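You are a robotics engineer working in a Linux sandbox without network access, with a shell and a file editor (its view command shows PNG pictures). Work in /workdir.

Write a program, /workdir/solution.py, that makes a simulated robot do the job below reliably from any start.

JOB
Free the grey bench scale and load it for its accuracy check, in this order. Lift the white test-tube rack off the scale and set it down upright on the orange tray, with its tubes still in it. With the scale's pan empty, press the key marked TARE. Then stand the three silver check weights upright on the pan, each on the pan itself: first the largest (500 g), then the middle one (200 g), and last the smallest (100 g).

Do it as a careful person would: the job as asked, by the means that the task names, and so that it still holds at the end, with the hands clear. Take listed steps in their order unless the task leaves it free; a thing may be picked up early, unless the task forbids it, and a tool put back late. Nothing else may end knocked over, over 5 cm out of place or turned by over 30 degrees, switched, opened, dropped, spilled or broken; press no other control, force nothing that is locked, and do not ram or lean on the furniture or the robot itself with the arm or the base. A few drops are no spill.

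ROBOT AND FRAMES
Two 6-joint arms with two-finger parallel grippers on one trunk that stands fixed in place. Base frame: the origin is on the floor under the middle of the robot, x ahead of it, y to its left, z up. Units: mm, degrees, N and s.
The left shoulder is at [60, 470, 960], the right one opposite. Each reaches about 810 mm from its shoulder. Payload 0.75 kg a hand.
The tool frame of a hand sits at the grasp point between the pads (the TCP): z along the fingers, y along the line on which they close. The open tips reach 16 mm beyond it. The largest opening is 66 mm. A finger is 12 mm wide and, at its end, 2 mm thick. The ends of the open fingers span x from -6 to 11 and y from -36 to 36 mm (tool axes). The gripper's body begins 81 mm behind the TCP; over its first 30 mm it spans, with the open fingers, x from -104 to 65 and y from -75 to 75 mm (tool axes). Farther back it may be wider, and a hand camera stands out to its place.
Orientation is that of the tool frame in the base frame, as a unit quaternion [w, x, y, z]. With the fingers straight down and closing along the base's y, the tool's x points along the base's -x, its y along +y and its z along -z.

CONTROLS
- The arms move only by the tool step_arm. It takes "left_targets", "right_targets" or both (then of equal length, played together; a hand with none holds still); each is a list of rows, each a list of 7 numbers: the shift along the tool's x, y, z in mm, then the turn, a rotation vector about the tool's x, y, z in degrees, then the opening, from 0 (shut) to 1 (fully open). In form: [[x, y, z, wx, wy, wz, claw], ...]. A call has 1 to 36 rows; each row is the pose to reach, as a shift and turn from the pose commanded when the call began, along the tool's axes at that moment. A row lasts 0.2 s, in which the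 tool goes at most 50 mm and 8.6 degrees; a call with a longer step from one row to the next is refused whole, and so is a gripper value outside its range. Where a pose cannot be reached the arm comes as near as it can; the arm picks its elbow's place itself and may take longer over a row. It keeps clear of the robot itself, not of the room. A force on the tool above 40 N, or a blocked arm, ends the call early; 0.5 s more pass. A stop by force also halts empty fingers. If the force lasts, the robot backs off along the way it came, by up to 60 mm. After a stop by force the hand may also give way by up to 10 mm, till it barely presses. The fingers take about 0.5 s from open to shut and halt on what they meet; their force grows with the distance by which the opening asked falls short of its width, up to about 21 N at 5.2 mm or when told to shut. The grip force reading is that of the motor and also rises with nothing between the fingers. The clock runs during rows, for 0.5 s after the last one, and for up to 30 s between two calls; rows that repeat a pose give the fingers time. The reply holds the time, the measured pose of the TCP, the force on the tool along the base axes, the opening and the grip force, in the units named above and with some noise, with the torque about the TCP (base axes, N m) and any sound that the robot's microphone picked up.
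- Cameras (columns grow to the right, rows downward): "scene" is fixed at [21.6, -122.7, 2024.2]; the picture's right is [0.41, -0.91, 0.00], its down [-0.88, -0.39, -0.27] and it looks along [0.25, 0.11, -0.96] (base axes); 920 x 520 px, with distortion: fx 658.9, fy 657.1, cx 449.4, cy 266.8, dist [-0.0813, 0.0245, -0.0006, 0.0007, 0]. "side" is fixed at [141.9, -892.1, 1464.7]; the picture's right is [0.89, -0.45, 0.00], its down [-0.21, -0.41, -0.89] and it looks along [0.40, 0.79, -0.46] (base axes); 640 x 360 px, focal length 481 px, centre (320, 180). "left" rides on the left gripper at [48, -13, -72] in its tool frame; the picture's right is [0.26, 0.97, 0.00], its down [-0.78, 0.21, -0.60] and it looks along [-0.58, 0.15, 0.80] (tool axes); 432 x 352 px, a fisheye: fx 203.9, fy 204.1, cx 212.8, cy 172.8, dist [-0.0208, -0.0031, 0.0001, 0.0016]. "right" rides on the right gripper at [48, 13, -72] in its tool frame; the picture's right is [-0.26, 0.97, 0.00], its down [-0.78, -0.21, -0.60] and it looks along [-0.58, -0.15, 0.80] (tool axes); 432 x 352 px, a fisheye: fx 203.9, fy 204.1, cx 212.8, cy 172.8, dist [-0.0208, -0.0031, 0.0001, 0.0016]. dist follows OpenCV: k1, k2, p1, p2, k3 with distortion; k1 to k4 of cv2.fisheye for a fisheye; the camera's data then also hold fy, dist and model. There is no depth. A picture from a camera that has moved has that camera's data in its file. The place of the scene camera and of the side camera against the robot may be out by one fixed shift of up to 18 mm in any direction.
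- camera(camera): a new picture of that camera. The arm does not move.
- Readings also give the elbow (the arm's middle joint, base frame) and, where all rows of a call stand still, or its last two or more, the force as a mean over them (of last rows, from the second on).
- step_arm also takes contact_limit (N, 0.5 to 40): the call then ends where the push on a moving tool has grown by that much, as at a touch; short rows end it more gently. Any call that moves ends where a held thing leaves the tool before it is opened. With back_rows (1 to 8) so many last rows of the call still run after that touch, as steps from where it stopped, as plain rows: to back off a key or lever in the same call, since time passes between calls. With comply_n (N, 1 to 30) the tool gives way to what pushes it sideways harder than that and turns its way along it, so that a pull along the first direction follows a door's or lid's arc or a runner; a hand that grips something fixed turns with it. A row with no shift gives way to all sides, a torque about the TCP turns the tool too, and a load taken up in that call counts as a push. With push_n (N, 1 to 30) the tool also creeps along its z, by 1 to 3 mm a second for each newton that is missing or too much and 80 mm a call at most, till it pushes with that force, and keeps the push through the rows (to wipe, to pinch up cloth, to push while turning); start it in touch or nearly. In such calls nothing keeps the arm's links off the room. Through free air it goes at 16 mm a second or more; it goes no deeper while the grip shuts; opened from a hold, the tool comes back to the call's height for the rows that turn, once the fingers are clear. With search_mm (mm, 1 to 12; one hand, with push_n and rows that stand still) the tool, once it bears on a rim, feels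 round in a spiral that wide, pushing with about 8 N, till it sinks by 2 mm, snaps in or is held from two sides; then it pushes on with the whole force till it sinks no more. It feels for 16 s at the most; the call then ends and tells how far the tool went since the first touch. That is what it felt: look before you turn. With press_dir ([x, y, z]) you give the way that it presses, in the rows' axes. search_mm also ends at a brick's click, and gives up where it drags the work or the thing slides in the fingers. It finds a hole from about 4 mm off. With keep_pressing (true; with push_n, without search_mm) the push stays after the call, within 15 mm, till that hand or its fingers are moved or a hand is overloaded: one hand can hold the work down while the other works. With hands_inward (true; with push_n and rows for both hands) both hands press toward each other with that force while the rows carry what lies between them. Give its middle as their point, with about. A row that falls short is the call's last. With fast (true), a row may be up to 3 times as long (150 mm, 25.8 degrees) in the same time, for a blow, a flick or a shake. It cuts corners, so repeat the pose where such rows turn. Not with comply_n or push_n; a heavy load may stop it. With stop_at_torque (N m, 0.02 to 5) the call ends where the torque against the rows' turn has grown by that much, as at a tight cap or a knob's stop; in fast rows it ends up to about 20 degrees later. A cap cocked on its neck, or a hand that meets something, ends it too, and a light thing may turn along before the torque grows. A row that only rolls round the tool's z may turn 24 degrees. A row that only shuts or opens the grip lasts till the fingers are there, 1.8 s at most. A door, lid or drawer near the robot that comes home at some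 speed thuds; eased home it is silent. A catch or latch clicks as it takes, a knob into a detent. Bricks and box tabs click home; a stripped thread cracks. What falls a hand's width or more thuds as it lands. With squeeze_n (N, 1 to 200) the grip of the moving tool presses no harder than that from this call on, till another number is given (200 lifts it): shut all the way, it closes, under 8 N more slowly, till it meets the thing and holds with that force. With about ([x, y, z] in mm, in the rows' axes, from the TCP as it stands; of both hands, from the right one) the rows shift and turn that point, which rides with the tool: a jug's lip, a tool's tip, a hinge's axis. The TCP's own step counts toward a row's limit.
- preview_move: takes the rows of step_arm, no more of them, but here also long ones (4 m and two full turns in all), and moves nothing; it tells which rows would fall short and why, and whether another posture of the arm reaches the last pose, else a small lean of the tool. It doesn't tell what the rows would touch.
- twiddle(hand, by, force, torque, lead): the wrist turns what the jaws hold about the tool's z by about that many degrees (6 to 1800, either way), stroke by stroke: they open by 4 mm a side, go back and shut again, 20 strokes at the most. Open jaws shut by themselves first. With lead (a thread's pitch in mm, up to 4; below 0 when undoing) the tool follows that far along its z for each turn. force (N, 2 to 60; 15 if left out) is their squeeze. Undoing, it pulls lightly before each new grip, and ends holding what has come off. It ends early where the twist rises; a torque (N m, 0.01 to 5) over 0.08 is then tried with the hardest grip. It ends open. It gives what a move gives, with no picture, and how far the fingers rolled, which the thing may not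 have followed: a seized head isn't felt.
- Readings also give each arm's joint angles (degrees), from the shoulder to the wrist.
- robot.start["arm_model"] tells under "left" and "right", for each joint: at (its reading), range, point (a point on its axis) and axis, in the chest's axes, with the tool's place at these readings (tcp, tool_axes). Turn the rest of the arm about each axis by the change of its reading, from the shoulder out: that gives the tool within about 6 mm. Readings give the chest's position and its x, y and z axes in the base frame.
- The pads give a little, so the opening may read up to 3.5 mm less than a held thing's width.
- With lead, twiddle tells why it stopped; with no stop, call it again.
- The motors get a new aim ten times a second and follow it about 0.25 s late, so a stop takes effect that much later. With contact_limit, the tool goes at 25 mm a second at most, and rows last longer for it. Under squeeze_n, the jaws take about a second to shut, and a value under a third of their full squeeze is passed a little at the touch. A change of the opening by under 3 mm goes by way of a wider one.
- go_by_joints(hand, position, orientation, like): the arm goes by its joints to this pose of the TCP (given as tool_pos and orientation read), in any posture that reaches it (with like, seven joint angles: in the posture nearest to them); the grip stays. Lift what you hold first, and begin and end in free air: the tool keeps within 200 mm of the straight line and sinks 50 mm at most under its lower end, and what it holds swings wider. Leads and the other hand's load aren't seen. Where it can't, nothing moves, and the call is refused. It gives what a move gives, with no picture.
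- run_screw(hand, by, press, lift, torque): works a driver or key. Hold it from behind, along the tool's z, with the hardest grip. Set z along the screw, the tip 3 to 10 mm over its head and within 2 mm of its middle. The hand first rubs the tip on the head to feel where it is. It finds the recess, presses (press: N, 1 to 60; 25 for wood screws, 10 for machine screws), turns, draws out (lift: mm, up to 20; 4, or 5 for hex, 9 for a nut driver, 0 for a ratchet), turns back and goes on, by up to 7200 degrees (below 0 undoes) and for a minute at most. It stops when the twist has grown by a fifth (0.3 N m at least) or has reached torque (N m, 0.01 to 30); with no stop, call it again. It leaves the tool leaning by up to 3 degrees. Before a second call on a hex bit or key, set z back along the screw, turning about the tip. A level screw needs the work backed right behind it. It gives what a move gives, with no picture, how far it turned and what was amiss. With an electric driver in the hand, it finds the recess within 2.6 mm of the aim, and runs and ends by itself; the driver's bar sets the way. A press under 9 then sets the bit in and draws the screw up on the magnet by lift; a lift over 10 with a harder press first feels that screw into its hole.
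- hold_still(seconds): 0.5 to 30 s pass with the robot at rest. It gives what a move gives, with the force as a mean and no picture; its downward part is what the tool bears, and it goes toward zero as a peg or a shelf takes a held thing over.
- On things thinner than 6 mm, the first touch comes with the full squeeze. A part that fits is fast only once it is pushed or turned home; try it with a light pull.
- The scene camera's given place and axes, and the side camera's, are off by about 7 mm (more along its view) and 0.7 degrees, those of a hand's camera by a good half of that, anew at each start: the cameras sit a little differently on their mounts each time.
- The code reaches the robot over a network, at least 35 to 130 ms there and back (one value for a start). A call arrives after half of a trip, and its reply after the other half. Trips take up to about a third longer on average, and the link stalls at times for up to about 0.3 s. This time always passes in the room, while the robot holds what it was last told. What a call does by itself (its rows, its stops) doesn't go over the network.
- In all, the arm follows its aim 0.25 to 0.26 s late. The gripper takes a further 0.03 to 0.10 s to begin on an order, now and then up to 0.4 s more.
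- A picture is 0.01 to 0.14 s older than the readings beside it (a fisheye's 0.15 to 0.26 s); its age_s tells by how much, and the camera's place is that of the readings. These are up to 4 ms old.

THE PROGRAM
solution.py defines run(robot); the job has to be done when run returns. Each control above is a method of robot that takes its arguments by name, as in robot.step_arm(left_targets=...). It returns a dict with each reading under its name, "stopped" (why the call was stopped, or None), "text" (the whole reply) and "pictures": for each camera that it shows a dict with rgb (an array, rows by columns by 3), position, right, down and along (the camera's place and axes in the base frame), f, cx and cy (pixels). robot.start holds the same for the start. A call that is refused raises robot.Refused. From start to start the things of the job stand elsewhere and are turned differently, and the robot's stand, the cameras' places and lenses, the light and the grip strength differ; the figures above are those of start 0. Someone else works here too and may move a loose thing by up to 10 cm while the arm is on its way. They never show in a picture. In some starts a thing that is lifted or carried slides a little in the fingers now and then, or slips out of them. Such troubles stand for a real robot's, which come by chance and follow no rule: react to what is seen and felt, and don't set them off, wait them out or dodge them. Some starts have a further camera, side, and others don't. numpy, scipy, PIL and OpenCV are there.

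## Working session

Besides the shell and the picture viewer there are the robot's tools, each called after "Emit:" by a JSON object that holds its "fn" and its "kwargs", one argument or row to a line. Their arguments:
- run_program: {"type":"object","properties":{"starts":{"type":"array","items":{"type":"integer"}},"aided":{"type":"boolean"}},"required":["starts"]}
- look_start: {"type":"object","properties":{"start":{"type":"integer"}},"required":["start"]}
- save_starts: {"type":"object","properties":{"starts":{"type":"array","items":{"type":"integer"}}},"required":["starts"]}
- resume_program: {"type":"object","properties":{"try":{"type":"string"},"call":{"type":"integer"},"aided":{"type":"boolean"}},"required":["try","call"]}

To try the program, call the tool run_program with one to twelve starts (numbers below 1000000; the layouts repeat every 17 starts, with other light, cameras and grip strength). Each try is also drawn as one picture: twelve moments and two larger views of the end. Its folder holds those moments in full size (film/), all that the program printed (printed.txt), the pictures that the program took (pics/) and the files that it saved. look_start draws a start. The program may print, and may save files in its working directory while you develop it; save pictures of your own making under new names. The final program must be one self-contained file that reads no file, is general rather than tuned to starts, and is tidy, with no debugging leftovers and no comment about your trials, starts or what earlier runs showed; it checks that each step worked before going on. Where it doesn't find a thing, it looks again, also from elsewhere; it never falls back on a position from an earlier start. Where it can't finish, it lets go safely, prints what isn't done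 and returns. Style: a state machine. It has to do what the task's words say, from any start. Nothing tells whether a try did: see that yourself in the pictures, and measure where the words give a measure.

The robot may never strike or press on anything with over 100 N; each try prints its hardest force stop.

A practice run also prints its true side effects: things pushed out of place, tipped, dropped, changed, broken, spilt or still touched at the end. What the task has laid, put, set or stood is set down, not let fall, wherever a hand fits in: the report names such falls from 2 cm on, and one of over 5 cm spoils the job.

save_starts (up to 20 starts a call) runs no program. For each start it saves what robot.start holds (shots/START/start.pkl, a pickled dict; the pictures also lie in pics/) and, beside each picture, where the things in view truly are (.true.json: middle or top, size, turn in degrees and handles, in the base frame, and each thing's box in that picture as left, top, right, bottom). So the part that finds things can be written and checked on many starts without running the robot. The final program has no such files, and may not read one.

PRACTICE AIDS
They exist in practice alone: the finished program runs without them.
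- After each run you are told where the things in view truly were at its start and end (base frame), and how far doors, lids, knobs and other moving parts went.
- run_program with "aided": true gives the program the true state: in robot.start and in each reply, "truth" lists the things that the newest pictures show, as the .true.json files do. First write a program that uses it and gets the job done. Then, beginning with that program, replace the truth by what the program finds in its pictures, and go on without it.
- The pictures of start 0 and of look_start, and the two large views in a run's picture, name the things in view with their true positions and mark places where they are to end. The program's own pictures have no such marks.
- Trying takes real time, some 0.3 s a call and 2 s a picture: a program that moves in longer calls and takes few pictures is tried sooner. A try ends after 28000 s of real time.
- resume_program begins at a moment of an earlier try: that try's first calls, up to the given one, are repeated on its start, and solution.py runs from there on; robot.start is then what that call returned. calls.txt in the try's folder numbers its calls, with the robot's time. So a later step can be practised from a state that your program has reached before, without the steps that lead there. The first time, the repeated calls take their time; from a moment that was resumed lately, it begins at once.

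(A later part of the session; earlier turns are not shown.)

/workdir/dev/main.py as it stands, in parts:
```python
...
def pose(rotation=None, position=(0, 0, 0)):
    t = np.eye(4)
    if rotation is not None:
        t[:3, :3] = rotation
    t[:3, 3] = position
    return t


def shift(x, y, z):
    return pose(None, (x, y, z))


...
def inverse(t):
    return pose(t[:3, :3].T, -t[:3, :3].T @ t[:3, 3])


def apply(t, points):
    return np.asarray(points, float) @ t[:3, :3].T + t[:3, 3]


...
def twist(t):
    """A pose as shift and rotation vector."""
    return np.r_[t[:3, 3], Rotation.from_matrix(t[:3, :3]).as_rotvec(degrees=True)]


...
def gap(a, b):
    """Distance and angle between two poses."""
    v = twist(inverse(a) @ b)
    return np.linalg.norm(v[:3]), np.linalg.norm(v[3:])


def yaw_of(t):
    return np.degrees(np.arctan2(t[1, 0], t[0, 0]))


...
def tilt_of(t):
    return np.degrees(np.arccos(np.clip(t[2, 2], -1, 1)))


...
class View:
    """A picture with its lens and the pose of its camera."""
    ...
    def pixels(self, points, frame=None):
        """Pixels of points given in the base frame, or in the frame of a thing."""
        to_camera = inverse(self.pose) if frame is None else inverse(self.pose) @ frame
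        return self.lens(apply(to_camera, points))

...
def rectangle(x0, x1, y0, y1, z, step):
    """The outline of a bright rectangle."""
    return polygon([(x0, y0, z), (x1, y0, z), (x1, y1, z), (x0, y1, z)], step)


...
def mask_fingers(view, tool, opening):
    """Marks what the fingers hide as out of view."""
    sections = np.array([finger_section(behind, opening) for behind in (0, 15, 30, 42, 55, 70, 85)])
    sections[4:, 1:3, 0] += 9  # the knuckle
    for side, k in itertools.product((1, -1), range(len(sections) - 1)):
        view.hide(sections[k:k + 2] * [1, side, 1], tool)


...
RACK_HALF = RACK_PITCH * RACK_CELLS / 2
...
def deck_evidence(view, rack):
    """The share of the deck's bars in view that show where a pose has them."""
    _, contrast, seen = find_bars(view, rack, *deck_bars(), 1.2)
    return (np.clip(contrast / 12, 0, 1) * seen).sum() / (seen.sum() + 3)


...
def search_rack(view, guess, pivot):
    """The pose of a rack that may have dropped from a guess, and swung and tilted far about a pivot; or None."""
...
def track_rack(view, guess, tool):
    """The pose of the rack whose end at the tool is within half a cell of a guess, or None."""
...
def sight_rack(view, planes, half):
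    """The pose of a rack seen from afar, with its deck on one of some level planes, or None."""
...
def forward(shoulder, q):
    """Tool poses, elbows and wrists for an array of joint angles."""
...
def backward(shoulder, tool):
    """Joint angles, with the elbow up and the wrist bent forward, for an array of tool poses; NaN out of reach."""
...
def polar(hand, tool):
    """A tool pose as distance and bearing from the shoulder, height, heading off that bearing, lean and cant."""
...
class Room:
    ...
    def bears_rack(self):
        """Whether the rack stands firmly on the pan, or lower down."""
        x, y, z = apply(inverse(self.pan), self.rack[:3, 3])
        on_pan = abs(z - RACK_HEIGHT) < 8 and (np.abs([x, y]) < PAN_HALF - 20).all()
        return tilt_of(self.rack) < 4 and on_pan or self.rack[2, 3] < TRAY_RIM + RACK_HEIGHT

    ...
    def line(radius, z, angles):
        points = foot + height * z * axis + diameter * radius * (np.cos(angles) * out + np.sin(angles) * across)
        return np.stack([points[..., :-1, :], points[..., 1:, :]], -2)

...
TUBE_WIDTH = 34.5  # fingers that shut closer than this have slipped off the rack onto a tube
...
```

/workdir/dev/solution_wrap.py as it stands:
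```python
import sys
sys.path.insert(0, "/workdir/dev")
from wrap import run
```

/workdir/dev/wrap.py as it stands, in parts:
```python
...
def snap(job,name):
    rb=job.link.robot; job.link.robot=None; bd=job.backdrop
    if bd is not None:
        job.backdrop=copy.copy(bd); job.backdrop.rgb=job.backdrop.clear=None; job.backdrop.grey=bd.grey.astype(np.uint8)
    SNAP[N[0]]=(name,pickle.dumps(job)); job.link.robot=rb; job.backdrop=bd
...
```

View /workdir/dev/b.png

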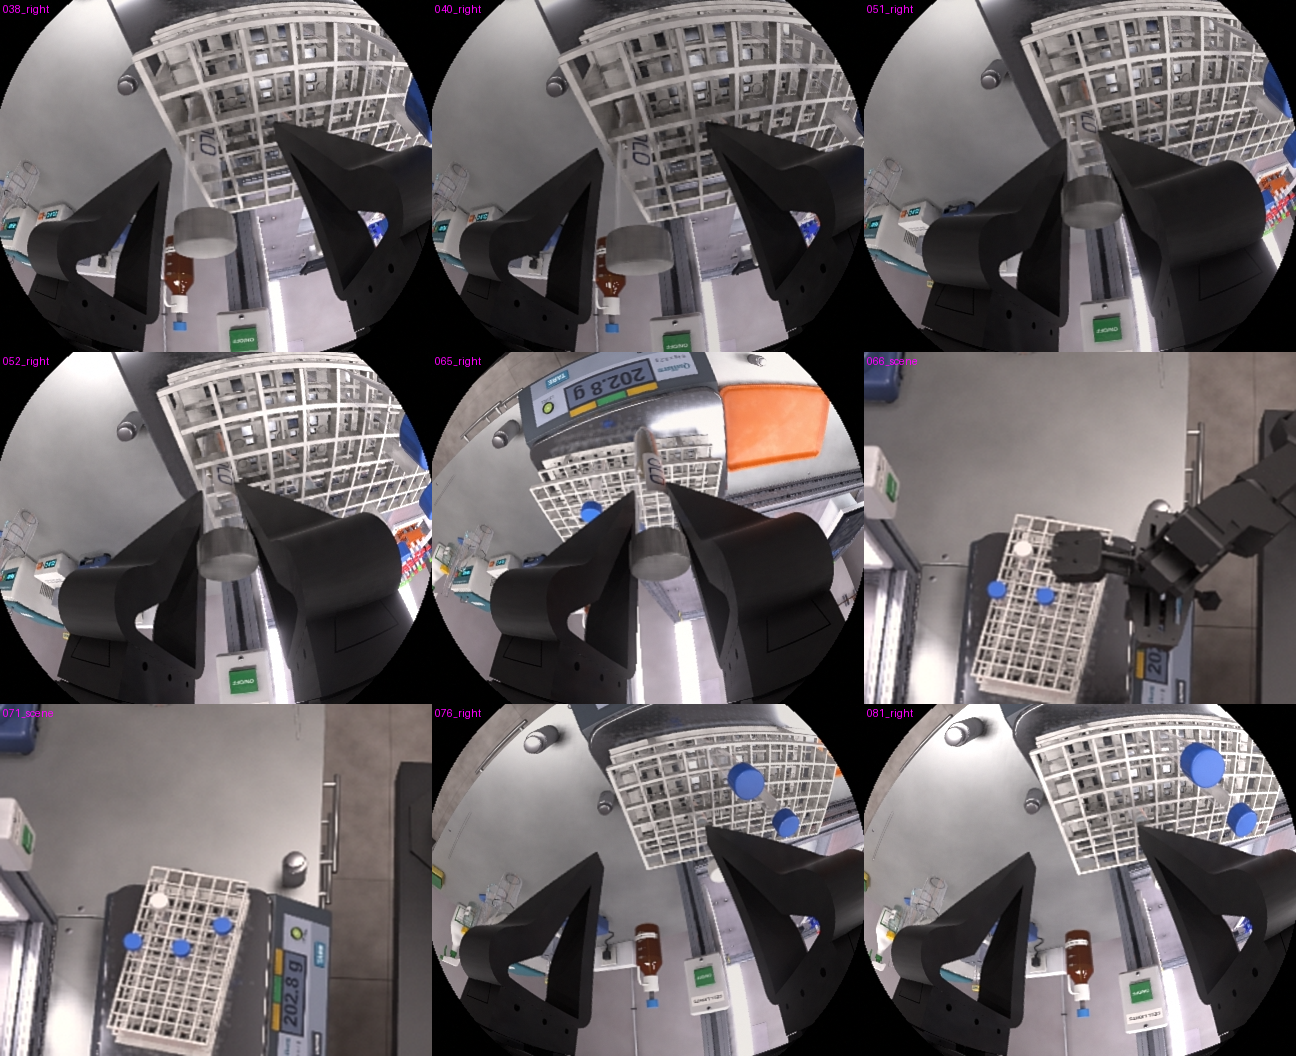

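```bash
cd /workdir; cp dev/solution_wrap.py solution.py; cat dev/cfg.json; cat dev/parts/m_plan.py dev/parts/p_moves.py
```

```text
{}


# ---------------------------------------------------------------- planning
# In a stance the fingers lean from straight down toward a heading; their closing line is level, but for a cant.

DOWN = pose(np.diag([-1.0, 1.0, -1.0]))
HAND_BLOCKS = [((-22, -75, -111), (22, 75, -81)), ((-104, -24, -135), (-22, 24, -81)),
               ((30, -28, -95), (65, 28, -62)), ((-35, -40, -225), (35, 40, -111))]
FINGER_BLOCK = (-25, -58, -81), (25, 58, 15)
EASY_STRETCH = {"large": 515, "middle": 560, "small": 570}  # beyond it, a loaded arm's friction reads as a collision


def stance(position, heading, lean, cant=0):
    """Tool poses for arrays of positions, headings and leans."""
    rotation = about(2, heading) @ about(0, cant) @ about(1, -np.asarray(lean, float)) @ DOWN[:3, :3]
    tool = np.tile(np.eye(4), np.broadcast_shapes(rotation.shape[:-2], np.shape(position)[:-1]) + (1, 1))
    tool[..., :3, :3], tool[..., :3, 3] = rotation, position
    return tool


def block_points(low, high, spacing=28):
    """Points all over a block."""
    return lattice(*[np.linspace(a, b, int((b - a) / spacing) + 2) for a, b in zip(low, high)]).reshape(-1, 3)


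def block_planes(frame, low, high):
    """The faces of a block, as rows that give a point's distance outside each."""
    return np.c_[np.r_[np.eye(3), -np.eye(3)], np.r_[np.negative(high), low]] @ inverse(frame)


BODY_POINTS = np.concatenate([block_points(*block) for block in HAND_BLOCKS])


def hand_points(opening):
    finger = np.concatenate([finger_section(behind, opening) for behind in (0, 16, 28, 38, 46, 54, 62, 70, 78)])
    return np.concatenate([finger, finger * [1, -1, 1], BODY_POINTS])


def strain(hand, tools, load=None):
    """How awkward tool poses are for an arm with a named load: over 1000 at its limits, and infinite beyond them."""
    q = hand.solve(tools)
    _, elbow, wrist = forward(hand.shoulder, q)
    span = np.linalg.norm(wrist - hand.shoulder, axis=-1)
    corners = np.array([[-104, 0, -135, 1], [65, 0, -95, 1], [0, 75, -111, 1], [0, -75, -111, 1], [0, 0, 15, 1]])
    corners = np.einsum("...ij,pj->...pi", tools[..., :3, :], corners)
    forearm, offset = unit(elbow - wrist)[..., None, :], corners - wrist[..., None, :]
    off_arm = np.linalg.norm(offset - forearm * np.maximum((offset * forearm).sum(-1, keepdims=True), 0), axis=-1)
    off_base = np.linalg.norm((corners - hand.shoulder)[..., :2], axis=-1)
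    leeway = np.minimum(q - JOINT_RANGE[:, 0], JOINT_RANGE[:, 1] - q).min(-1)
    easy = (leeway > 4) & (span < 599) & (q[..., 4] > 15) & (off_arm.min(-1) > 55) & (off_base.min(-1) > 115)
    cost = (np.maximum(span - 525, 0) / 30) ** 2 + (np.maximum(230 - span, 0) / 30) ** 2
    stretch = np.maximum(span, np.linalg.norm(tools[..., :3, 3] - hand.shoulder, axis=-1) - 125)
    cost += (np.maximum(stretch - EASY_STRETCH.get(load, np.inf), 0) / 8) ** 2
    cost += (q[..., 3] / 70) ** 2 + (q[..., 5] / 130) ** 2 + 1000 * ~easy
    return np.where(leeway > -2, cost, np.inf)


def crowding(hand, tools, points, solids, margin):
    """How near the arm and points that ride with the tool come to solids: a cost and the least distance."""
    _, elbow, wrist = forward(hand.shoulder, np.nan_to_num(hand.solve(tools)))
    links = np.concatenate([np.linspace(wrist, elbow, 11, axis=-2),
                            np.linspace(elbow, hand.shoulder, 8, axis=-2)[..., 1:4, :]], -2)
    aside = 22 * unit(np.cross(wrist - hand.shoulder, [0, 0, 1]))[..., None, :]
    world = np.concatenate([points @ np.swapaxes(tools[..., :3, :3], -1, -2) + tools[..., None, :3, 3],
                            links + aside - [0, 0, 32], links - aside - [0, 0, 32]], -2)
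    cost, least = np.zeros(tools.shape[:-2]), np.full(tools.shape[:-2], np.inf)
    for planes in solids:
        distance = (world @ planes[:, :3].T + planes[:, 3]).max(-1)
        cost = cost + 10 * (np.maximum(1 - distance / margin, 0) ** 4).sum(-1)
        least = np.minimum(least, distance.min(-1))
    return cost, least


def rate(hand, ways, points, solids, margin=25, load=None):
    """The cost of each of several ways, given as rows of tool poses: over 1000 if it is barred."""
    cost = strain(hand, ways, load).max(-1)
    able = cost < 1000
    if able.any():
        near, least = crowding(hand, ways[able], points, solids, margin)
        cost[able] += near.max(-1) + 1000 * (least.min(-1) < 2)
    return cost


def polar(hand, tool):
    """A tool pose as distance and bearing from the shoulder, height, heading off that bearing, lean and cant."""
    x, y, z = tool[:3, 3] - hand.shoulder * [1, 1, 0]
    bearing, heading, cant = np.degrees([np.arctan2(y, x), np.arctan2(-tool[0, 1], tool[1, 1]), np.arcsin(tool[2, 1])])
    fingers = about(0, -cant) @ about(2, -heading) @ tool[:3, 2]
    lean = np.degrees(np.arctan2(fingers[0], -fingers[2]))
    return np.array([np.hypot(x, y), bearing, z, wrap(heading - bearing), lean, cant])


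def from_polar(hand, values):
    radius, bearing, z, heading, lean, cant = np.moveaxis(values, -1, 0)
    position = np.stack([radius * np.cos(np.radians(bearing)), radius * np.sin(np.radians(bearing)), z], -1)
    return stance(position + hand.shoulder * [1, 1, 0], heading + bearing, lean, cant)


def detours(hand, goal):
    """Ways to a goal: up and back by more or less, across, and down again. A load may rise late, or sink early."""
    first, last = polar(hand, hand.tool), polar(hand, goal)
    if hand.load:
        spans = [(0, 1)] + ([(0.25, 1), (0.4, 1), (0.55, 1)] if first[2] < last[2] else [(0, 0.85), (0, 0.7)])
        choices = spans, (0, 20, 50, 100), [-90], (-80, -40, 0, 50, 130), (0, 50, 130)
    else:
        least_leans = [-90] if min(first[4], last[4]) > 0 else [-90, 5]
        choices = [(0, 1)], (-40, 0, 20, 45, 90, 150), least_leans, (0, 50, 130), (0, 50, 130)
    ways = []
    for span, rise, lean, *pulls in itertools.product(*choices):
        stops = first + np.outer([0, *np.repeat(span, 2), 1], last - first)
        stops[:, 2] = np.repeat([first[2], last[2]], 3)
        stops[2:4, 2] = np.maximum(stops[2:4, 2], max(first[2], last[2]) + rise)
        stops[2:4, 4] = np.maximum(stops[2:4, 4], lean)
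        stops[1:5, 0] -= np.repeat(pulls, 2) * [span[0] > 0, 1, 1, span[1] < 1]
        counts = [6 * (span[0] > 0), 5, 20 - 6 * (span != (0, 1)), 5, 6 * (span[1] < 1)]
        ways.append(np.concatenate([np.linspace(a, b, n + 1)[1:] for a, b, n in zip(stops, stops[1:], counts)]))
    return from_polar(hand, np.array(ways))


def route(hand, goal, solids, hazard):
    """Tool poses along the best free way to a goal. A load is kept away from where a function rates the hazard high."""
    points, margin, ways = hand.points(), 28 if hand.load else 50, detours(hand, goal)
    places = ways[..., :3, 3]
    steps = np.linalg.norm(np.diff(places, axis=1, prepend=np.tile(hand.tool[:3, 3], (len(ways), 1, 1))), axis=-1)
    cost = steps.sum(1) / 150 + (0.5 if hand.load else 0.1) * strain(hand, ways, hand.load and hand.load.name).mean(1)
    if hand.load:
        bottoms = carried(ways @ hand.load.held, np.multiply(hand.load.block[0], [0, 0, 1]))
        cost += (steps * hazard(bottoms)).sum(1) / 100
    at_ends = crowding(hand, np.array([hand.tool, goal]), points, solids, margin)[1].min()
    best, choice = np.inf, None
    for group in np.array_split(np.argsort(cost), len(ways) // 10):
        if cost[group[0]] < best:
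            near, least = crowding(hand, ways[group], points, solids, margin)
            total = cost[group] + near.mean(1) + np.maximum(min(16, at_ends) - least.min(1), 0)
            total[least.min(1) < min(2, at_ends - 2)] = np.inf
            if total.min() < best:
                best, choice = total.min(), group[total.argmin()]
    if choice is None:
        raise Trouble(f"no free way for the {hand.name} hand")
    return ways[choice]


# ---------------------------------------------------------------- choosing grips

PINCH_OPENING = 54.0
PINCH_DEPTH = 13.0
PASSING_HEIGHT = PAN_TOP + RACK_HEIGHT + 22  # of the rack's deck
STANDOFF = 75.0
PLAY = 20.0  # how much wider than a weight the fingers open
DETOUR_COST = 6.0  # of setting a weight down on its way


def pinch(end, facing, lean):
    """The tool in the rack's frame, its tips level with the deck: one outside an end plate, one over the third cell."""
    column = -RACK_PITCH[0] / 2 * np.cos(np.radians(facing))
    return stance([column, end * 99.5, 0], facing, lean) @ shift(*-TIP)


def rate_pinch(hand, grip, room, rack, rise):
    """The cost of a grip on the rack, of coming to it and of raising it."""
    tool = rack @ pinch(*grip)
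    way = np.array([tool, shift(0, 0, rise) @ tool, tool @ shift(0, 0, -60)])
    return rate(hand, way[None], hand_points(PINCH_OPENING), room.solids(("rack", "switch box")))[0]


def plan_rack(hands, room, holding=None):
    """The legs of the rack's way to the tray, each a hand, its grip and the pose in which it gives the rack up.

    A grip is an end, a facing and a lean; holding is the hand and grip that have the rack already."""
    picks, drops = {}, {}
    for who in itertools.product(hands, itertools.product((-1, 1), (0, 180), (0, 7, 14, 21))):
        leaning = (who[1][2] / 11) ** 3
        if holding:
            picks[who] = 0 if who == holding else np.inf
        else:
            picks[who] = leaning + rate_pinch(*who, room, room.rack, 15)
        drops[who] = min(((leaning + rate_pinch(*who, room, bed, 60), bed) for bed in room.beds()),
                         key=lambda drop: drop[0])
    plans = [(picks[who] + drops[who][0], [(*who, drops[who][1])]) for who in picks]
    spots = itertools.product(range(340, 461, 30), range(-80, 41, 30), [PASSING_HEIGHT], (0, 180))
    meetings = [level(*spot) for spot in spots]
    for meeting in meetings + [room.rack] * bool(holding):
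        extra = 2 * room.hazard(meeting[:3, 3] - [0, 0, RACK_HEIGHT]) + (4 if meeting is room.rack else 10)
        there = {who: rate_pinch(*who, room, meeting, 0) for who in picks if min(picks[who], drops[who][0]) < 1000}
        if meeting is room.rack:
            there[holding] = 0
        for giver, taker in itertools.product(there, there):
            if giver[0] is not taker[0] and giver[1][0] != taker[1][0]:
                cost = extra + picks[giver] + there[giver] + there[taker] + drops[taker][0]
                plans.append((cost, [(*giver, meeting), (*taker, drops[taker][1])]))
    cost, legs = min(plans, key=lambda plan: plan[0])
    if cost > 1000:
        raise Trouble("the rack or the tray is out of reach")
    return legs


def weight_grips(size, headings, leans, by_knob=False):
    """Tools in the frame of a weight, with their tips a little past the middle of its body, or of its knob."""
    height = WEIGHTS[size][1]
    return stance([0, 0, KNOB * height if by_knob else 0.2 * height + 13], headings, leans) @ shift(*-PADS)


def girth(size, grip):
    """A weight's diameter where a tool, given in its frame, holds it."""
    diameter, height = WEIGHTS[size]
    return diameter * (0.74 if apply(grip, PADS)[2] > 0.8 * height else 1)


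def side_grips(size, leans):
    """Grips on a lying weight at leans from its axis, each with the camera on either side."""
    rolls = np.array([0, -14, 14])
    return [weight_grips(size, rolls + heading, sign * lean) for lean in leans for heading, sign in ((0, 1), (180, -1))]


def standing_off(tools):
    """Poses a way back along the fingers, and above the weights."""
    back = tools @ shift(0, 0, -STANDOFF)
    back[..., 2, 3] = np.maximum(back[..., 2, 3], BENCH + 110)
    return back


def approach(tools):
    """Rows of poses on the way between grips and their standoffs."""
    return np.stack([tools, shift(0, 0, 15) @ tools, tools @ shift(0, 0, -35), standing_off(tools)], -3)


def rate_grips(hand, room, size, tools, without=(), margin=25):
    """The costs of grips on a weight; the finger ends may come down to what it rests on."""
    points = np.r_[hand_points(WEIGHTS[size][0] + PLAY), block_points((-8, -8, 0), (16, 8, 10))]
    return rate(hand, approach(shift(0, 0, 2.5) @ tools), points, room.solids((size, *without)), margin, size)


def pan_places(room, size, reserved):
    """Poses in which a weight may stand on the pan, and their costs: off its middle, near others or reserved points."""
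    diameter, height = WEIGHTS[size]
    spots = lattice([-60, -20, 20], np.linspace(-90, 90, 5), [0], np.arange(0, 360, 22.5)).reshape(-1, 4)
    places = room.pan @ np.array([level(*spot) for spot in spots])
    low = reserved[reserved[:, 2] < PAN_TOP + height + 20]
    apart = np.linalg.norm(places[:, None, :2, 3] - low[:, :2], axis=-1).min(1, initial=500) - diameter / 2
    for other in room.weights.keys() - {size}:
        distance = np.linalg.norm((places - room.weights[other])[:, :2, 3], axis=1)
        apart = np.minimum(apart, distance - (diameter + WEIGHTS[other][0]) / 2)
    costs = (spots[:, :2] ** 2).sum(1) / 110 ** 2 + 200 * np.maximum(1 - apart / 40, 0) ** 4
    return places, costs - costs.min()


def handier_places(hands, room, size, on_pan):
    """Other poses for a weight, well inside the bench or the pan, and the costs of going on from them."""
    weight, grip, spots = room.weights[size], weight_grips(size, 0, 48), room.bench_points(60, 45)
    if not stands(weight):
        spots = np.r_[spots, apply(room.pan, lattice([-45, 0, 45], [-70, 0, 70], [0]).reshape(-1, 3))]
    away = np.linalg.norm((spots - weight[:3, 3]) * [1, 1, 2], axis=1)
    attitudes = np.array([turn(0, 0, yaw) if stands(weight) else lying(size, yaw) for yaw in range(0, 360, 20)])
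    places = moved(attitudes, spots[away < 400, None])
    costs = np.min([rate_grips(hand, room, size, places @ grip) + plan_spot(hand, room, size, grip, on_pan)[0]
                    for hand in hands], 0)
    if stands(weight):
        costs[:] = costs.min(1, keepdims=True)
    costs = (costs + away[away < 400, None] / 30).ravel()
    best = np.argsort(costs)[:180]
    return places.reshape(-1, 4, 4)[best], costs[best]


def plan_spot(hand, room, size, grip, places, leeway=0):
    """The best of some places for a weight held in a grip, judged a leeway higher: its cost and the tool pose."""
    tools = places[0] @ grip
    cost = places[1] + rate_grips(hand, room, size, shift(0, 0, leeway) @ tools, ("pan",), 35)
    return cost.min(), tools[cost.argmin()]


def plan_transfer(hands, room, size, grips, places):
    """The cost and the best way of taking a weight to one of some places.

    A way is a hand, its tool poses at both ends, and the places. The easiest of each set of grips is tried."""
    options = []
    for hand, alike in itertools.product(hands, grips):
        cost = rate_grips(hand, room, size, room.weights[size] @ alike)
        grip = alike[cost.argmin()]
        lean = polar(hand, room.weights[size] @ grip)[4]
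        options.append((cost.min() + ((lean - 12) / 25) ** 2, hand, grip))
    best, plan = 1000, None
    for cost, hand, grip in sorted(options, key=lambda option: option[0]):
        if cost < best:
            more, spot = plan_spot(hand, room, size, grip, places)
            if cost + more < best:
                best, plan = cost + more, (hand, room.weights[size] @ grip, spot, places)
    return best, plan


def plan_weight(hands, room, size, reserved, direct=False):
    """The transfer that stands a weight on the pan or, if that is too hard, gives it a handier pose; or None."""
    places, upright = pan_places(room, size, reserved), stands(room.weights[size])
    if upright:
        grips = others = [weight_grips(size, np.arange(0, 360, 7.5), lean)
                          for lean in (-24, -12, 0, 12, 24, 36, 44, 52)]
    else:
        grips, others = side_grips(size, (44, 48, 52)), side_grips(size, range(42, 139, 16))
    best, plan = plan_transfer(hands, room, size, grips, places)
    if best > 2 * DETOUR_COST and not direct:
        cost, detour = plan_transfer(hands, room, size, others, handier_places(hands, room, size, places))
        if cost + DETOUR_COST < best:
            plan = detour
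    if plan is None and upright and not direct:
        grips = [weight_grips(size, np.arange(0, 360, 5), lean, by_knob=True) for lean in range(-32, 69, 4)]
        plan = plan_transfer(hands, room, size, grips, places)[1]
    return plan


def reserve(hands, room, sizes):
    """Points over the pan that the hands will need when they bring these later weights."""
    reserved = np.zeros((0, 3))
    for size in reversed(sizes):
        plan = size in room.weights and plan_weight(hands, room, size, reserved, direct=True)
        if plan:
            reserved = np.r_[reserved, carried(approach(plan[2]), hand_points(WEIGHTS[size][0] + PLAY)).reshape(-1, 3)]
    return reserved


def plan_key(hands, room):
    """The hand that best presses the TARE key, and its tool in the key's frame as it touches."""
    headings, leans = lattice(np.arange(-60, 61, 15), [0, 12, 24, 35]).reshape(-1, 2).T
    tools = room.pan @ stance(KEY[:3, 3], headings, leans) @ shift(*-TIP)
    ways = np.stack([tools, standing_off(tools)], 1)
    slant = np.degrees(np.arccos(np.clip(-tools[:, :3, 2] @ (room.pan @ KEY)[:3, 2], -1, 1)))
    costs = np.array([rate(hand, ways, BODY_POINTS, room.solids()) + (slant / 20) ** 2 for hand in hands])
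    if costs.min() > 1000:
        raise Trouble("the TARE key is out of reach")
    which, index = np.unravel_index(costs.argmin(), costs.shape)
    return hands[which], inverse(room.pan @ KEY) @ tools[index]


def plan_look(hands, room, place, distance, preferred=0):
    """The hand that best sees a place from about a distance, past its fingers, and its tool pose for that."""
    headings, leans = lattice(np.arange(-90, 91, 15), [-40, -25, -10, 5]).reshape(-1, 2).T
    options = []
    for hand, stretch in itertools.product(hands, (1, 1.3, 1.7, 2.1)):
        eye = hand.mount[:3, 3]
        sight = np.linspace(eye, eye + stretch * distance * unit([0, 0, -40] - eye), 10)
        tools = stance(place, headings, leans) @ shift(*-sight[-1])
        points = np.r_[hand_points(FULL_OPENING), sight[:1 if room.front is None else 6]]
        cost = rate(hand, tools[:, None], points, room.solids(), 70)
        cost += 5 * (stretch - 1) + ((headings - preferred) / 50) ** 2 + ((leans + 30) / 20) ** 2
        options.append((cost.min(), hand, tools[cost.argmin()]))
    cost, hand, tool = min(options, key=lambda option: option[0])
    if cost > 1000:
        raise Trouble("there is no place to look from")
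    return hand, tool


def vantage(hand, tool):
    """An easy stance near a tool pose: a little nearer the shoulder and leaning away from it, as far as need be."""
    values = polar(hand, tool)
    step = [-10, 0, 0, 0, 2 if abs(values[3]) < 90 else -2, 0]
    tools = from_polar(hand, values + np.outer(np.arange(10), step))
    return tools[np.argmin(strain(hand, tools) + np.arange(10) * 0.5)]
```

Emit:
{"fn": "run_program", "kwargs": {
  "starts": [2046],
  "aided": true
}}

```text
start 2046: the program ran to its end; ended at 493 s after 252 calls; force stops 0; side effects: none; picture: runs/036_start2046/film.png
truly, at the start (base frame, mm): test-tube rack middle [510.0, -140.0, 997.0], turned -180.0 degrees; orange tray middle [500.0, 190.0, 859.0], turned 0.0 degrees; tare key middle [300.0, -209.0, 902.0], slid to -0.0 (shut 0.0, open 2.0); large check weight middle [341.0, -362.0, 884.0], turned -48.0 degrees; scale pan top [480.0, -140.0, 961.0], turned -90.0 degrees; middle check weight middle [500.0, -339.0, 875.0], turned -61.0 degrees; small check weight middle [347.0, 122.0, 870.0], turned -149.0 degrees; tube cap middle [458.0, -170.0, 1079.0], turned -133.0 degrees; tube cap middle [500.0, -249.0, 1079.0], turned -135.0 degrees; empty tube middle [458.0, -170.0, 1024.0], turned -133.0 degrees; tube cap middle [500.0, -130.0, 1079.0], turned 152.0 degrees; waste tube middle [500.0, -249.0, 1024.0], turned -135.0 degrees; tube cap middle [541.0, -190.0, 1079.0], turned 134.0 degrees; empty tube middle [500.0, -130.0, 1024.0], turned 152.0 degrees; balance tube middle [541.0, -190.0, 1024.0], turned 134.0 degrees; tube cap middle [562.0, -130.0, 1079.0], turned 130.0 degrees
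truly, at the end (base frame, mm): test-tube rack middle [499.0, 182.0, 889.0], turned -179.0 degrees; orange tray middle [500.0, 190.0, 859.0], turned 0.0 degrees; tare key middle [300.0, -209.0, 902.0], slid to -0.0 (shut 0.0, open 2.0); large check weight middle [489.0, -56.0, 996.0], turned -137.0 degrees; scale pan top [480.0, -140.0, 961.0], turned -90.0 degrees; middle check weight middle [420.0, -50.0, 987.0], turned -106.0 degrees; small check weight middle [502.0, -139.0, 982.0], turned -142.0 degrees; stirring rod middle [355.0, -750.0, 853.0], turned -84.0 degrees
truly, parts that move: tare key slides from 0 (shut) to 2 (open) mm: -0 at the start, -0 to 1.5 on the way, -0 at the end; scale power key slides from 0 (shut) to 2 (open) mm: -0 at the start, -0 to -0 on the way, -0 at the end; cell light button slides from 0 (shut) to 2 (open) mm: -0 at the start, -0 to -0 on the way, -0 at the end; top drawer slides from 0 (shut) to 475 (open) mm: 0 at the start, 0 to 0 on the way, 0 at the end; second drawer slides from 0 (shut) to 475 (open) mm: 0 at the start, 0 to 0 on the way, 0 at the end; vortex mixer key slides from 0 (shut) to 2 (open) mm: -0 at the start, -0 to -0 on the way, -0 at the end
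The scale is tared and loaded.
calls 252
```

```bash
cd /workdir; cp dev/main_035.py solution.py; cat runs/036_start2046/trace.txt | head -c 600; echo; cat > dev/re2046.py <<'EOF'
import sys,pickle,json; sys.path.insert(0,'/workdir/dev')
from main import *
from PIL import Image, ImageDraw
np.set_printoptions(precision=1,suppress=True,linewidth=200)
S=pickle.load(open('/workdir/runs/036_start2046/snap.pkl','rb'))
n=[k for k in sorted(S) if S[k][0]=='carry_rack'][0]
job=pickle.loads(S[n][1]); hand=job.holder; room=job.room
print(n,hand.name,job.pinch,'width',hand.width,'rack',twist(room.rack),'refuge',twist(hand.load.refuge),'pan',twist(room.pan))
def load(f):
    pic=json.load(open(f[:-4]+'.json')); pic['rgb']=np.array(Image.open(f).convert('RGB')); return pic
held=hand.load.held; tiles=[]
for name,width in (('040',54),('051',22),('052',22),('065',22)):
    pic=load(f'/workdir/runs/035_start2046/pics/{name}_right.png')
    q=backward(hand.base,View(pic).pose@inverse(hand.stated_mount))
    tool=forward(hand.shoulder,q+hand.bias)[0]
    view=View(pic,tool@hand.mount); mask_fingers(view,tool,width)
    guess=tool@held
    rack=track_rack(view,guess,tool) if width>40 else search_rack(view,shift(0,0,-20)@guess,tool[:3,3])
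    print(name,'tool',tool[:3,3],polar(hand,tool))
    im=Image.fromarray(pic['rgb']).resize((648,528),Image.LANCZOS)
    if rack is not None:
        room.rack=rack
        print('   rack',rack[:3,3],'yaw',yaw_of(rack),'tilt',tilt_of(rack),'in pan',apply(inverse(room.pan),rack[:3,3]),'bears',room.bears_rack(),'gap',gap(rack,hand.load.refuge),'ev',deck_evidence(view,rack),'tool in rack',apply(inverse(rack),tool[:3,3]))
        if width<40: held=inverse(tool)@rack
        d=ImageDraw.Draw(im)
        for a,b in view.pixels(rectangle(-RACK_HALF[0],RACK_HALF[0],-RACK_HALF[1],RACK_HALF[1],0,10),rack)*1.5: d.line([*a,*b],fill=(255,0,255))
    tiles.append(im)
sheet=Image.new('RGB',(1296,1056))
for k,t in enumerate(tiles): sheet.paste(t,(k%2*648,k//2*528))
sheet.save('/workdir/dev/b.png')
v=View(load('/workdir/runs/035_start2046/pics/071_scene.png'),zoom=2); v.pose=shift(0,0,-job.scene_error)@v.pose
r=sight_rack(v,[shift(*room.pan[:2,3],1031)],(300,300)); print('scene 071',twist(r))
EOF
python dev/re2046.py
```

```text
survey@0 find_weights@3 take_rack@4 take_rack@8 take_rack@10 carry_rack@33 carry_rack@38 pass_rack@39 carry_rack@75 set_rack@83 survey@111 find_weights@114 press_tare@115 survey@125 find_weights@128 take_weight@129 carry_weight@143 set_weight@151 survey@167 find_weights@171 take_weight@172 carry_weight@183 set_weight@191 survey@206 find_weights@210 take_weight@211 carry_weight@227 set_weight@236 survey@247 find_weights@251
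[('tray', 1.0), ('scale', 1.0), ('rack 62', 1.3), ('rack 25', 1.3), ('rack 62', 1.6), ('rack 25', 2.2), ('key', 1.8), ('large', 2.0), ('middle', 2.0), ('small', 2.1)]
33 right (-1, 0, 14) width 42.4 rack [ 493.1 -147.1 1048.1   -0.5    0.4    0.9] refuge [ 492.2 -145.5 1031.     0.     0.     0.1] pan [ 461.5 -146.   961.     0.     0.    -0. ]
040 tool [ 484.5 -247.1 1041.2] [ 498.9   27.5 1041.2  -26.8   14.3    0.1]
   rack [ 492.3 -146.8 1030.7] yaw 0.8555884648796857 tilt 0.2831064758517878 in pan [30.8 -0.7 69.7] bears True gap (np.float64(1.361820046556503), np.float64(0.8396508818097196)) ev 0.8525829315185547 tool in rack [  -9.2 -100.1   10.9]
051 tool [ 485.3 -246.7 1059.2] [ 499.8   27.4 1059.2  -26.6   14.7    0.6]
   rack [ 472.7 -138.2 1030.5] yaw 1.2812283755816858 tilt 0.30383305445115777 in pan [11.1  7.8 69.5] bears True gap (np.float64(20.8647332919203), np.float64(1.2532740813790717)) ev 0.8958333333333334 tool in rack [  10.4 -108.7   28.7]
052 tool [ 485.3 -246.8 1059.2] [ 499.7   27.4 1059.2  -26.6   14.7    0.6]
   rack [ 508.6 -156.5  945.5] yaw 1.0513196715617557 tilt 0.0662183159283724 in pan [ 47.1 -10.4 -15.5] bears False gap (np.float64(87.7358218229429), np.float64(0.9881143697459164)) ev 0.6145664561878551 tool in rack [-24.8 -89.8 113.8]
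065 tool [ 346.9 -108.6 1164.6] [ 478.4   50.4 1164.6  -50.6   14.7    0.4]
scene 071 [ 466.4 -160.  1030.9    0.     0.    -9.1]
```

View /workdir/dev/b.png

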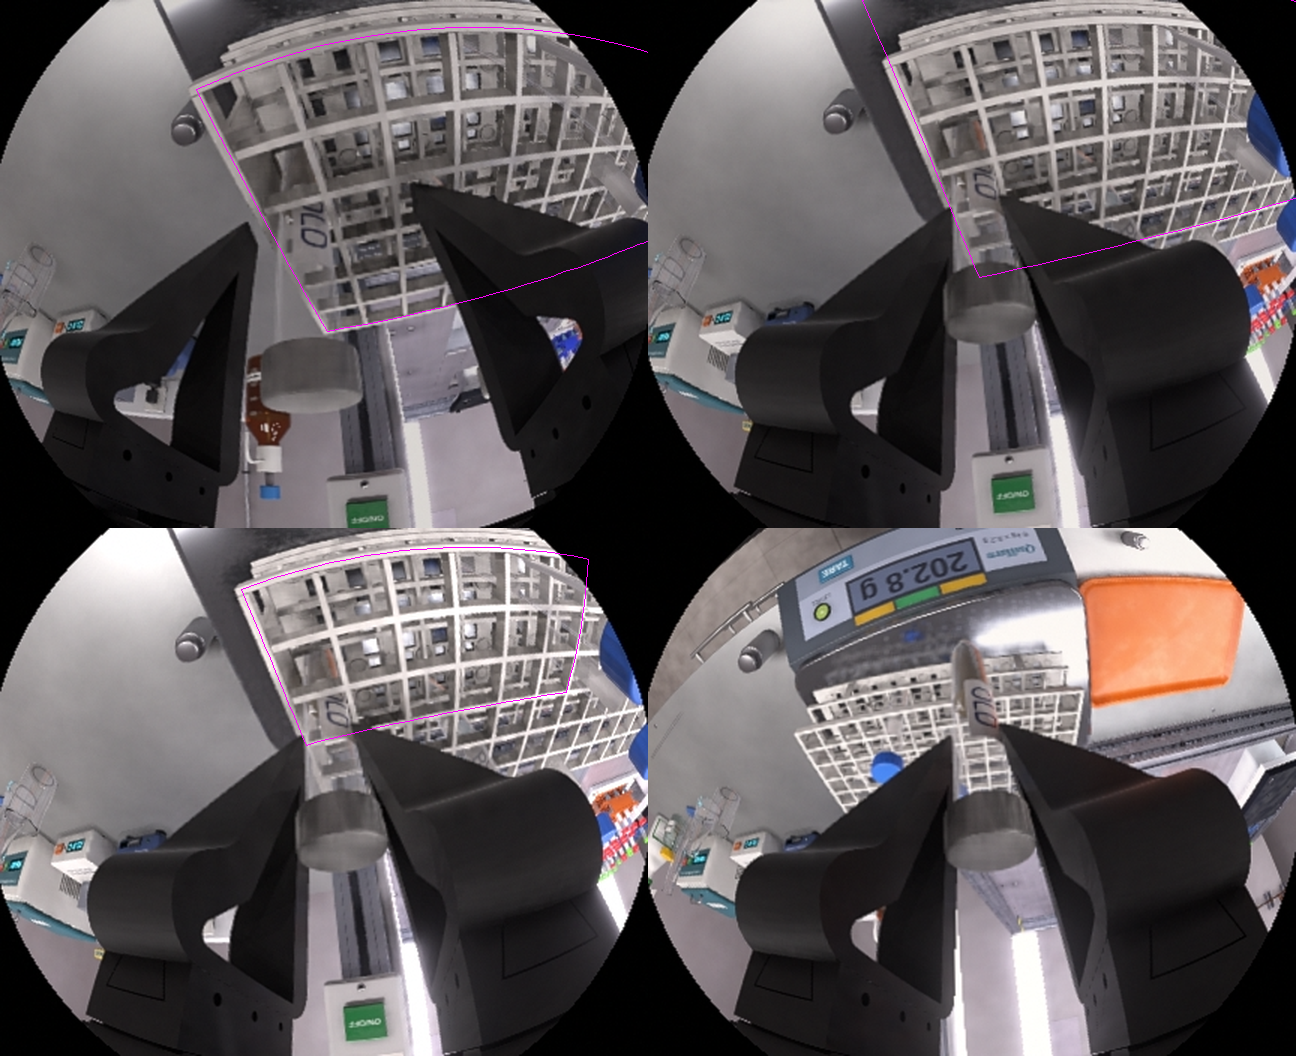

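```bash
cd /workdir; grep -l -i "tube\|carry_rack\|take_rack\|pass_rack\|set_rack" runs/*/printed.txt | wc -l; cat > dev/catches.py <<'EOF'
import sys,pickle,glob; sys.path.insert(0,'/workdir/dev')
from main import *
np.set_printoptions(precision=0,suppress=True,linewidth=200)
for f in sorted(glob.glob('/workdir/runs/*/log.pkl')):
    try: L=pickle.load(open(f,'rb'))
    except Exception as e: continue
    for e in L:
        if isinstance(e,dict) and e.get('load') and e['load']['name']=='rack' and e.get('width',99)<TUBE_WIDTH:
            t=e['truth'].get('test-tube rack')
            print(f.split('/')[3],e['n'],e['tag'],e['hand'],'w',e['width'],'tool',e['tool'][:3,3],'guess',(e['tool']@e['load']['held'])[:3,3],round(tilt_of(e['tool']@e['load']['held'])),'refuge',e['load']['refuge'][:3,3],'pan',e['room']['pan'][:2,3],'truth',t and (t.get('middle'),t.get('turn')))
EOF
python dev/catches.py; for f in $(grep -l "carry_rack\|take_rack\|pass_rack\|set_rack" runs/0[23]*/printed.txt); do echo "$f: $(grep "_rack" $f | grep -v sabotage | cut -c1-90 | tr '\n' '|' | cut -c1-260)"; done
```

```text
41
014_start3 39 pass_rack right w 14.8 tool [ 333. -139. 1058.] guess [ 340.  -40. 1051.] 1 refuge [ 478. -337. 1031.] pan [ 450. -339.] truth (None, None)
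014_start3 40 carry_rack right w 14.8 tool [ 333. -139. 1058.] guess [ 340.  -40. 1051.] 1 refuge [ 478. -337. 1031.] pan [ 450. -339.] truth (None, None)
014_start3 41 carry_rack right w 14.8 tool [ 333. -139. 1058.] guess [ 340.  -40. 1051.] 1 refuge [ 478. -337. 1031.] pan [ 450. -339.] truth (None, None)
014_start3 42 carry_rack right w 14.8 tool [ 333. -139. 1058.] guess [ 340.  -40. 1051.] 1 refuge [ 478. -337. 1031.] pan [ 450. -339.] truth (None, None)
014_start3 43 carry_rack right w 14.8 tool [ 333. -139. 1058.] guess [ 340.  -40. 1051.] 1 refuge [ 478. -337. 1031.] pan [ 450. -339.] truth (None, None)
014_start3 44 carry_rack right w 14.8 tool [ 333. -139. 1058.] guess [ 340.  -40. 1051.] 1 refuge [ 478. -337. 1031.] pan [ 450. -339.] truth (None, None)
014_start3 45 carry_rack right w 14.8 tool [ 333. -139. 1058.] guess [ 340.  -40. 1051.] 1 refuge [ 478. -337. 1031.] pan [ 450. -339.] truth (None, None)
014_start3 46 carry_rack right w 14.8 tool [ 333. -139. 1058.] guess [ 340.  -40. 1051.] 1 refuge [ 478. -337. 1031.] pan [ 450. -339.] truth (None, None)
014_start3 47 carry_rack right w 14.8 tool [ 333. -139. 1058.] guess [ 340.  -40. 1051.] 1 refuge [ 478. -337. 1031.] pan [ 450. -339.] truth (None, None)
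014_start3 48 carry_rack right w 14.8 tool [ 333. -139. 1058.] guess [ 340.  -40. 1051.] 1 refuge [ 478. -337. 1031.] pan [ 450. -339.] truth (None, None)
014_start3 49 carry_rack right w 14.8 tool [ 333. -139. 1058.] guess [ 340.  -40. 1051.] 1 refuge [ 478. -337. 1031.] pan [ 450. -339.] truth (None, None)
014_start3 50 carry_rack right w 14.8 tool [ 333. -139. 1058.] guess [ 340.  -40. 1051.] 1 refuge [ 478. -337. 1031.] pan [ 450. -339.] truth (None, None)
014_start3 51 carry_rack right w 14.8 tool [ 333. -139. 1058.] guess [ 340.  -40. 1051.] 1 refuge [ 478. -337. 1031.] pan [ 450. -339.] truth (None, None)
014_start3 52 carry_rack right w 14.8 tool [ 333. -139. 1058.] guess [ 340.  -40. 1051.] 1 refuge [ 478. -337. 1031.] pan [ 450. -339.] truth (None, None)
016_start11 36 carry_rack right w 13.9 tool [ 329. -101. 1060.] guess [ 340.   -1. 1051.] 0 refuge [ 498. -147. 1031.] pan [ 467. -149.] truth (None, None)
016_start11 37 carry_rack right w 13.9 tool [ 329. -101. 1060.] guess [ 340.   -1. 1051.] 0 refuge [ 498. -147. 1031.] pan [ 467. -149.] truth (None, None)
016_start11 38 carry_rack right w 13.9 tool [ 329. -101. 1060.] guess [ 340.   -1. 1051.] 0 refuge [ 498. -147. 1031.] pan [ 467. -149.] truth (None, None)
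016_start11 39 carry_rack right w 13.9 tool [ 329. -101. 1060.] guess [ 340.   -1. 1051.] 0 refuge [ 498. -147. 1031.] pan [ 467. -149.] truth (None, None)
016_start11 40 carry_rack right w 13.9 tool [ 329. -101. 1060.] guess [ 340.   -1. 1051.] 0 refuge [ 498. -147. 1031.] pan [ 467. -149.] truth (None, None)
016_start11 41 carry_rack right w 13.9 tool [ 329. -101. 1060.] guess [ 340.   -1. 1051.] 0 refuge [ 498. -147. 1031.] pan [ 467. -149.] truth (None, None)
016_start11 42 carry_rack right w 13.9 tool [ 329. -101. 1060.] guess [ 340.   -1. 1051.] 0 refuge [ 498. -147. 1031.] pan [ 467. -149.] truth (None, None)
016_start11 43 carry_rack right w 13.9 tool [ 329. -101. 1060.] guess [ 340.   -1. 1051.] 0 refuge [ 498. -147. 1031.] pan [ 467. -149.] truth (None, None)
016_start11 44 carry_rack right w 13.9 tool [ 329. -101. 1060.] guess [ 340.   -1. 1051.] 0 refuge [ 498. -147. 1031.] pan [ 467. -149.] truth (None, None)
016_start11 45 carry_rack right w 13.9 tool [ 329. -101. 1060.] guess [ 340.   -1. 1051.] 0 refuge [ 498. -147. 1031.] pan [ 467. -149.] truth (None, None)
016_start11 46 carry_rack right w 13.9 tool [ 329. -101. 1060.] guess [ 340.   -1. 1051.] 0 refuge [ 498. -147. 1031.] pan [ 467. -149.] truth (None, None)
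016_start11 47 carry_rack right w 13.9 tool [ 329. -101. 1060.] guess [ 340.   -1. 1051.] 0 refuge [ 498. -147. 1031.] pan [ 467. -149.] truth (None, None)
016_start8 39 carry_rack right w 13.0 tool [ 328. -101. 1059.] guess [ 339.   -1. 1049.] 1 refuge [ 520. -141. 1031.] pan [ 490. -141.] truth (None, None)
016_start8 40 carry_rack right w 13.0 tool [ 328. -101. 1059.] guess [ 339.   -1. 1049.] 1 refuge [ 520. -141. 1031.] pan [ 490. -141.] truth (None, None)
016_start8 41 carry_rack right w 13.0 tool [ 328. -101. 1059.] guess [ 339.   -1. 1049.] 1 refuge [ 520. -141. 1031.] pan [ 490. -141.] truth (None, None)
016_start8 42 carry_rack right w 13.0 tool [ 328. -101. 1059.] guess [ 339.   -1. 1049.] 1 refuge [ 520. -141. 1031.] pan [ 490. -141.] truth (None, None)
016_start8 43 carry_rack right w 13.0 tool [ 328. -101. 1059.] guess [ 339.   -1. 1049.] 1 refuge [ 520. -141. 1031.] pan [ 490. -141.] truth (None, None)
016_start8 44 carry_rack right w 13.0 tool [ 328. -101. 1059.] guess [ 339.   -1. 1049.] 1 refuge [ 520. -141. 1031.] pan [ 490. -141.] truth (None, None)
016_start8 45 carry_rack right w 13.0 tool [ 328. -101. 1059.] guess [ 339.   -1. 1049.] 1 refuge [ 520. -141. 1031.] pan [ 490. -141.] truth (None, None)
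016_start8 46 carry_rack right w 13.0 tool [ 328. -101. 1059.] guess [ 339.   -1. 1049.] 1 refuge [ 520. -141. 1031.] pan [ 490. -141.] truth (None, None)
016_start8 47 carry_rack right w 13.0 tool [ 328. -101. 1059.] guess [ 339.   -1. 1049.] 1 refuge [ 520. -141. 1031.] pan [ 490. -141.] truth (None, None)
016_start8 48 carry_rack right w 13.0 tool [ 328. -101. 1059.] guess [ 339.   -1. 1049.] 1 refuge [ 520. -141. 1031.] pan [ 490. -141.] truth (None, None)
016_start8 49 carry_rack right w 13.0 tool [ 328. -101. 1059.] guess [ 339.   -1. 1049.] 1 refuge [ 520. -141. 1031.] pan [ 490. -141.] truth (None, None)
016_start8 50 carry_rack right w 13.0 tool [ 328. -101. 1059.] guess [ 339.   -1. 1049.] 1 refuge [ 520. -141. 1031.] pan [ 490. -141.] truth (None, None)
017_start7 32 take_rack right w 15.2 tool [ 508. -348. 1056.] guess [ 515. -247. 1049.] 0 refuge [ 514. -246. 1028.] pan [ 486. -246.] truth (None, None)
017_start7 34 carry_rack right w 15.2 tool [ 551. -356. 1077.] guess [ 516. -247. 1051.] 0 refuge [ 514. -246. 1028.] pan [ 486. -246.] truth (None, None)
020_start39 39 carry_rack right w 15.9 tool [ 373. -270. 1063.] guess [ 381. -171. 1056.] 0 refuge [ 404. -221. 1029.] pan [ 374. -221.] truth (None, None)
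020_start40 40 take_rack right w 15.1 tool [ 495. -238. 1059.] guess [ 502. -139. 1055.] 0 refuge [ 501. -139. 1031.] pan [ 472. -138.] truth (None, None)
020_start40 42 carry_rack right w 15.1 tool [ 514. -247. 1082.] guess [ 502. -137. 1055.] 0 refuge [ 501. -139. 1031.] pan [ 472. -138.] truth (None, None)
021_start54 35 take_rack right w 15.6 tool [ 452. -405. 1056.] guess [ 458. -305. 1052.] 0 refuge [ 458. -302. 1026.] pan [ 429. -302.] truth (None, None)
021_start54 39 carry_rack right w 15.6 tool [ 492. -414. 1078.] guess [ 458. -305. 1050.] 0 refuge [ 458. -302. 1026.] pan [ 429. -302.] truth (None, None)
033_start133 46 carry_rack right w 15.1 tool [ 432. -200. 1057.] guess [ 440. -100. 1051.] 0 refuge [ 505. -186. 1031.] pan [ 474. -187.] truth (None, None)
runs/020_start39/printed.txt: [38] carry_rack: the load of the right hand slipped|[41] carry_rack: the fingers held only a tube|
runs/020_start40/printed.txt: [8] take_rack: the tray is no longer where it was|[44] carry_rack: the fingers held only a tube|
runs/021_start53/printed.txt: [7] take_rack: the tray is no longer where it was|
runs/021_start54/printed.txt: [41] carry_rack: the fingers held only a tube|
runs/021_start55/printed.txt: [49] pass_rack: no free way for the left hand|[54] pass_rack: no free way for the left hand|[59] pass_rack: no free way for the left hand|[64] pass_rack: no free way for the left hand|
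runs/022_start55/printed.txt: [88] carry_rack: the left hand stopped in row 3 (left hand): the held thing left the tool;|[129] carry_rack: the left hand stopped in row 7 (left hand): the held thing left the tool|
runs/022_start64/printed.txt: [8] take_rack: what the left hand sees does not agree with its readings|[14] take_rack: what the left hand sees does not agree with its readings|[57] carry_rack: the left hand stopped in row 4 (left hand): the held thing left the tool;|
runs/023_start70/printed.txt: [7] take_rack: the tray is no longer where it was|
runs/026_start66/printed.txt: [39] carry_rack: the left hand stopped in row 5 (left hand): the held thing left the tool;|[69] take_rack: the rack is no longer in the hand|
runs/026_start70/printed.txt: [8] take_rack: the tray is not where it seemed|
runs/027_start1006/printed.txt: carry_rack: the load of the right hand slipped|carry_rack: the fingers held only a tube|carry_rack: the rack is not seen in the hand|carry_rack: the rack is not seen in the hand|carry_rack: the rack is not seen in the hand|carry_rack: the rack is not seen in t
runs/027_start1010/printed.txt: carry_rack: the fingers held only a tube|
runs/028_start114/printed.txt: [78] carry_rack: the left hand stopped in row 6 (left hand): the force on the tool passed |
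runs/030_start121/printed.txt:   misplace rack take_rack -31 -32 13|
runs/030_start122/printed.txt:   misplace rack take_rack -39 -13 12|[10] take_rack: the right hand does not see the scale's keys|
runs/030_start123/printed.txt:   misplace tray set_rack -48 41 -6|
runs/030_start124/printed.txt:   misplace tray set_rack 74 41 13|
runs/030_start125/printed.txt:   misplace rack take_rack 41 1 15|
runs/030_start126/printed.txt:   misplace tray set_rack -53 17 4|
runs/030_start127/printed.txt:   misplace rack take_rack -23 33 15|
runs/030_start128/printed.txt: [11] take_rack: the right hand does not see the scale's keys|  misplace tray set_rack 73 8 -10|
runs/030_start129/printed.txt:   misplace rack take_rack 32 -8 3|
runs/030_start130/printed.txt:   misplace rack take_rack -29 -14 -2|
runs/030_start131/printed.txt:   misplace tray set_rack -44 35 9|
runs/030_start132/printed.txt:   misplace rack take_rack -46 5 11|
runs/033_start133/printed.txt: [45] carry_rack: the load of the right hand slipped|[48] carry_rack: the fingers held only a tube|
runs/033_start138/printed.txt: [21] take_rack: the tray is not where it seemed|
runs/034_start2026/printed.txt: carry_rack: the fingers held only a tube|
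runs/035_start2046/printed.txt: carry_rack: the right hand cannot reach that far|carry_rack: the right hand stopped in row 6 (right hand): the held thing left the tool; th|carry_rack: the right hand stopped in row 6 (right hand): the held thing left the tool; th|
```

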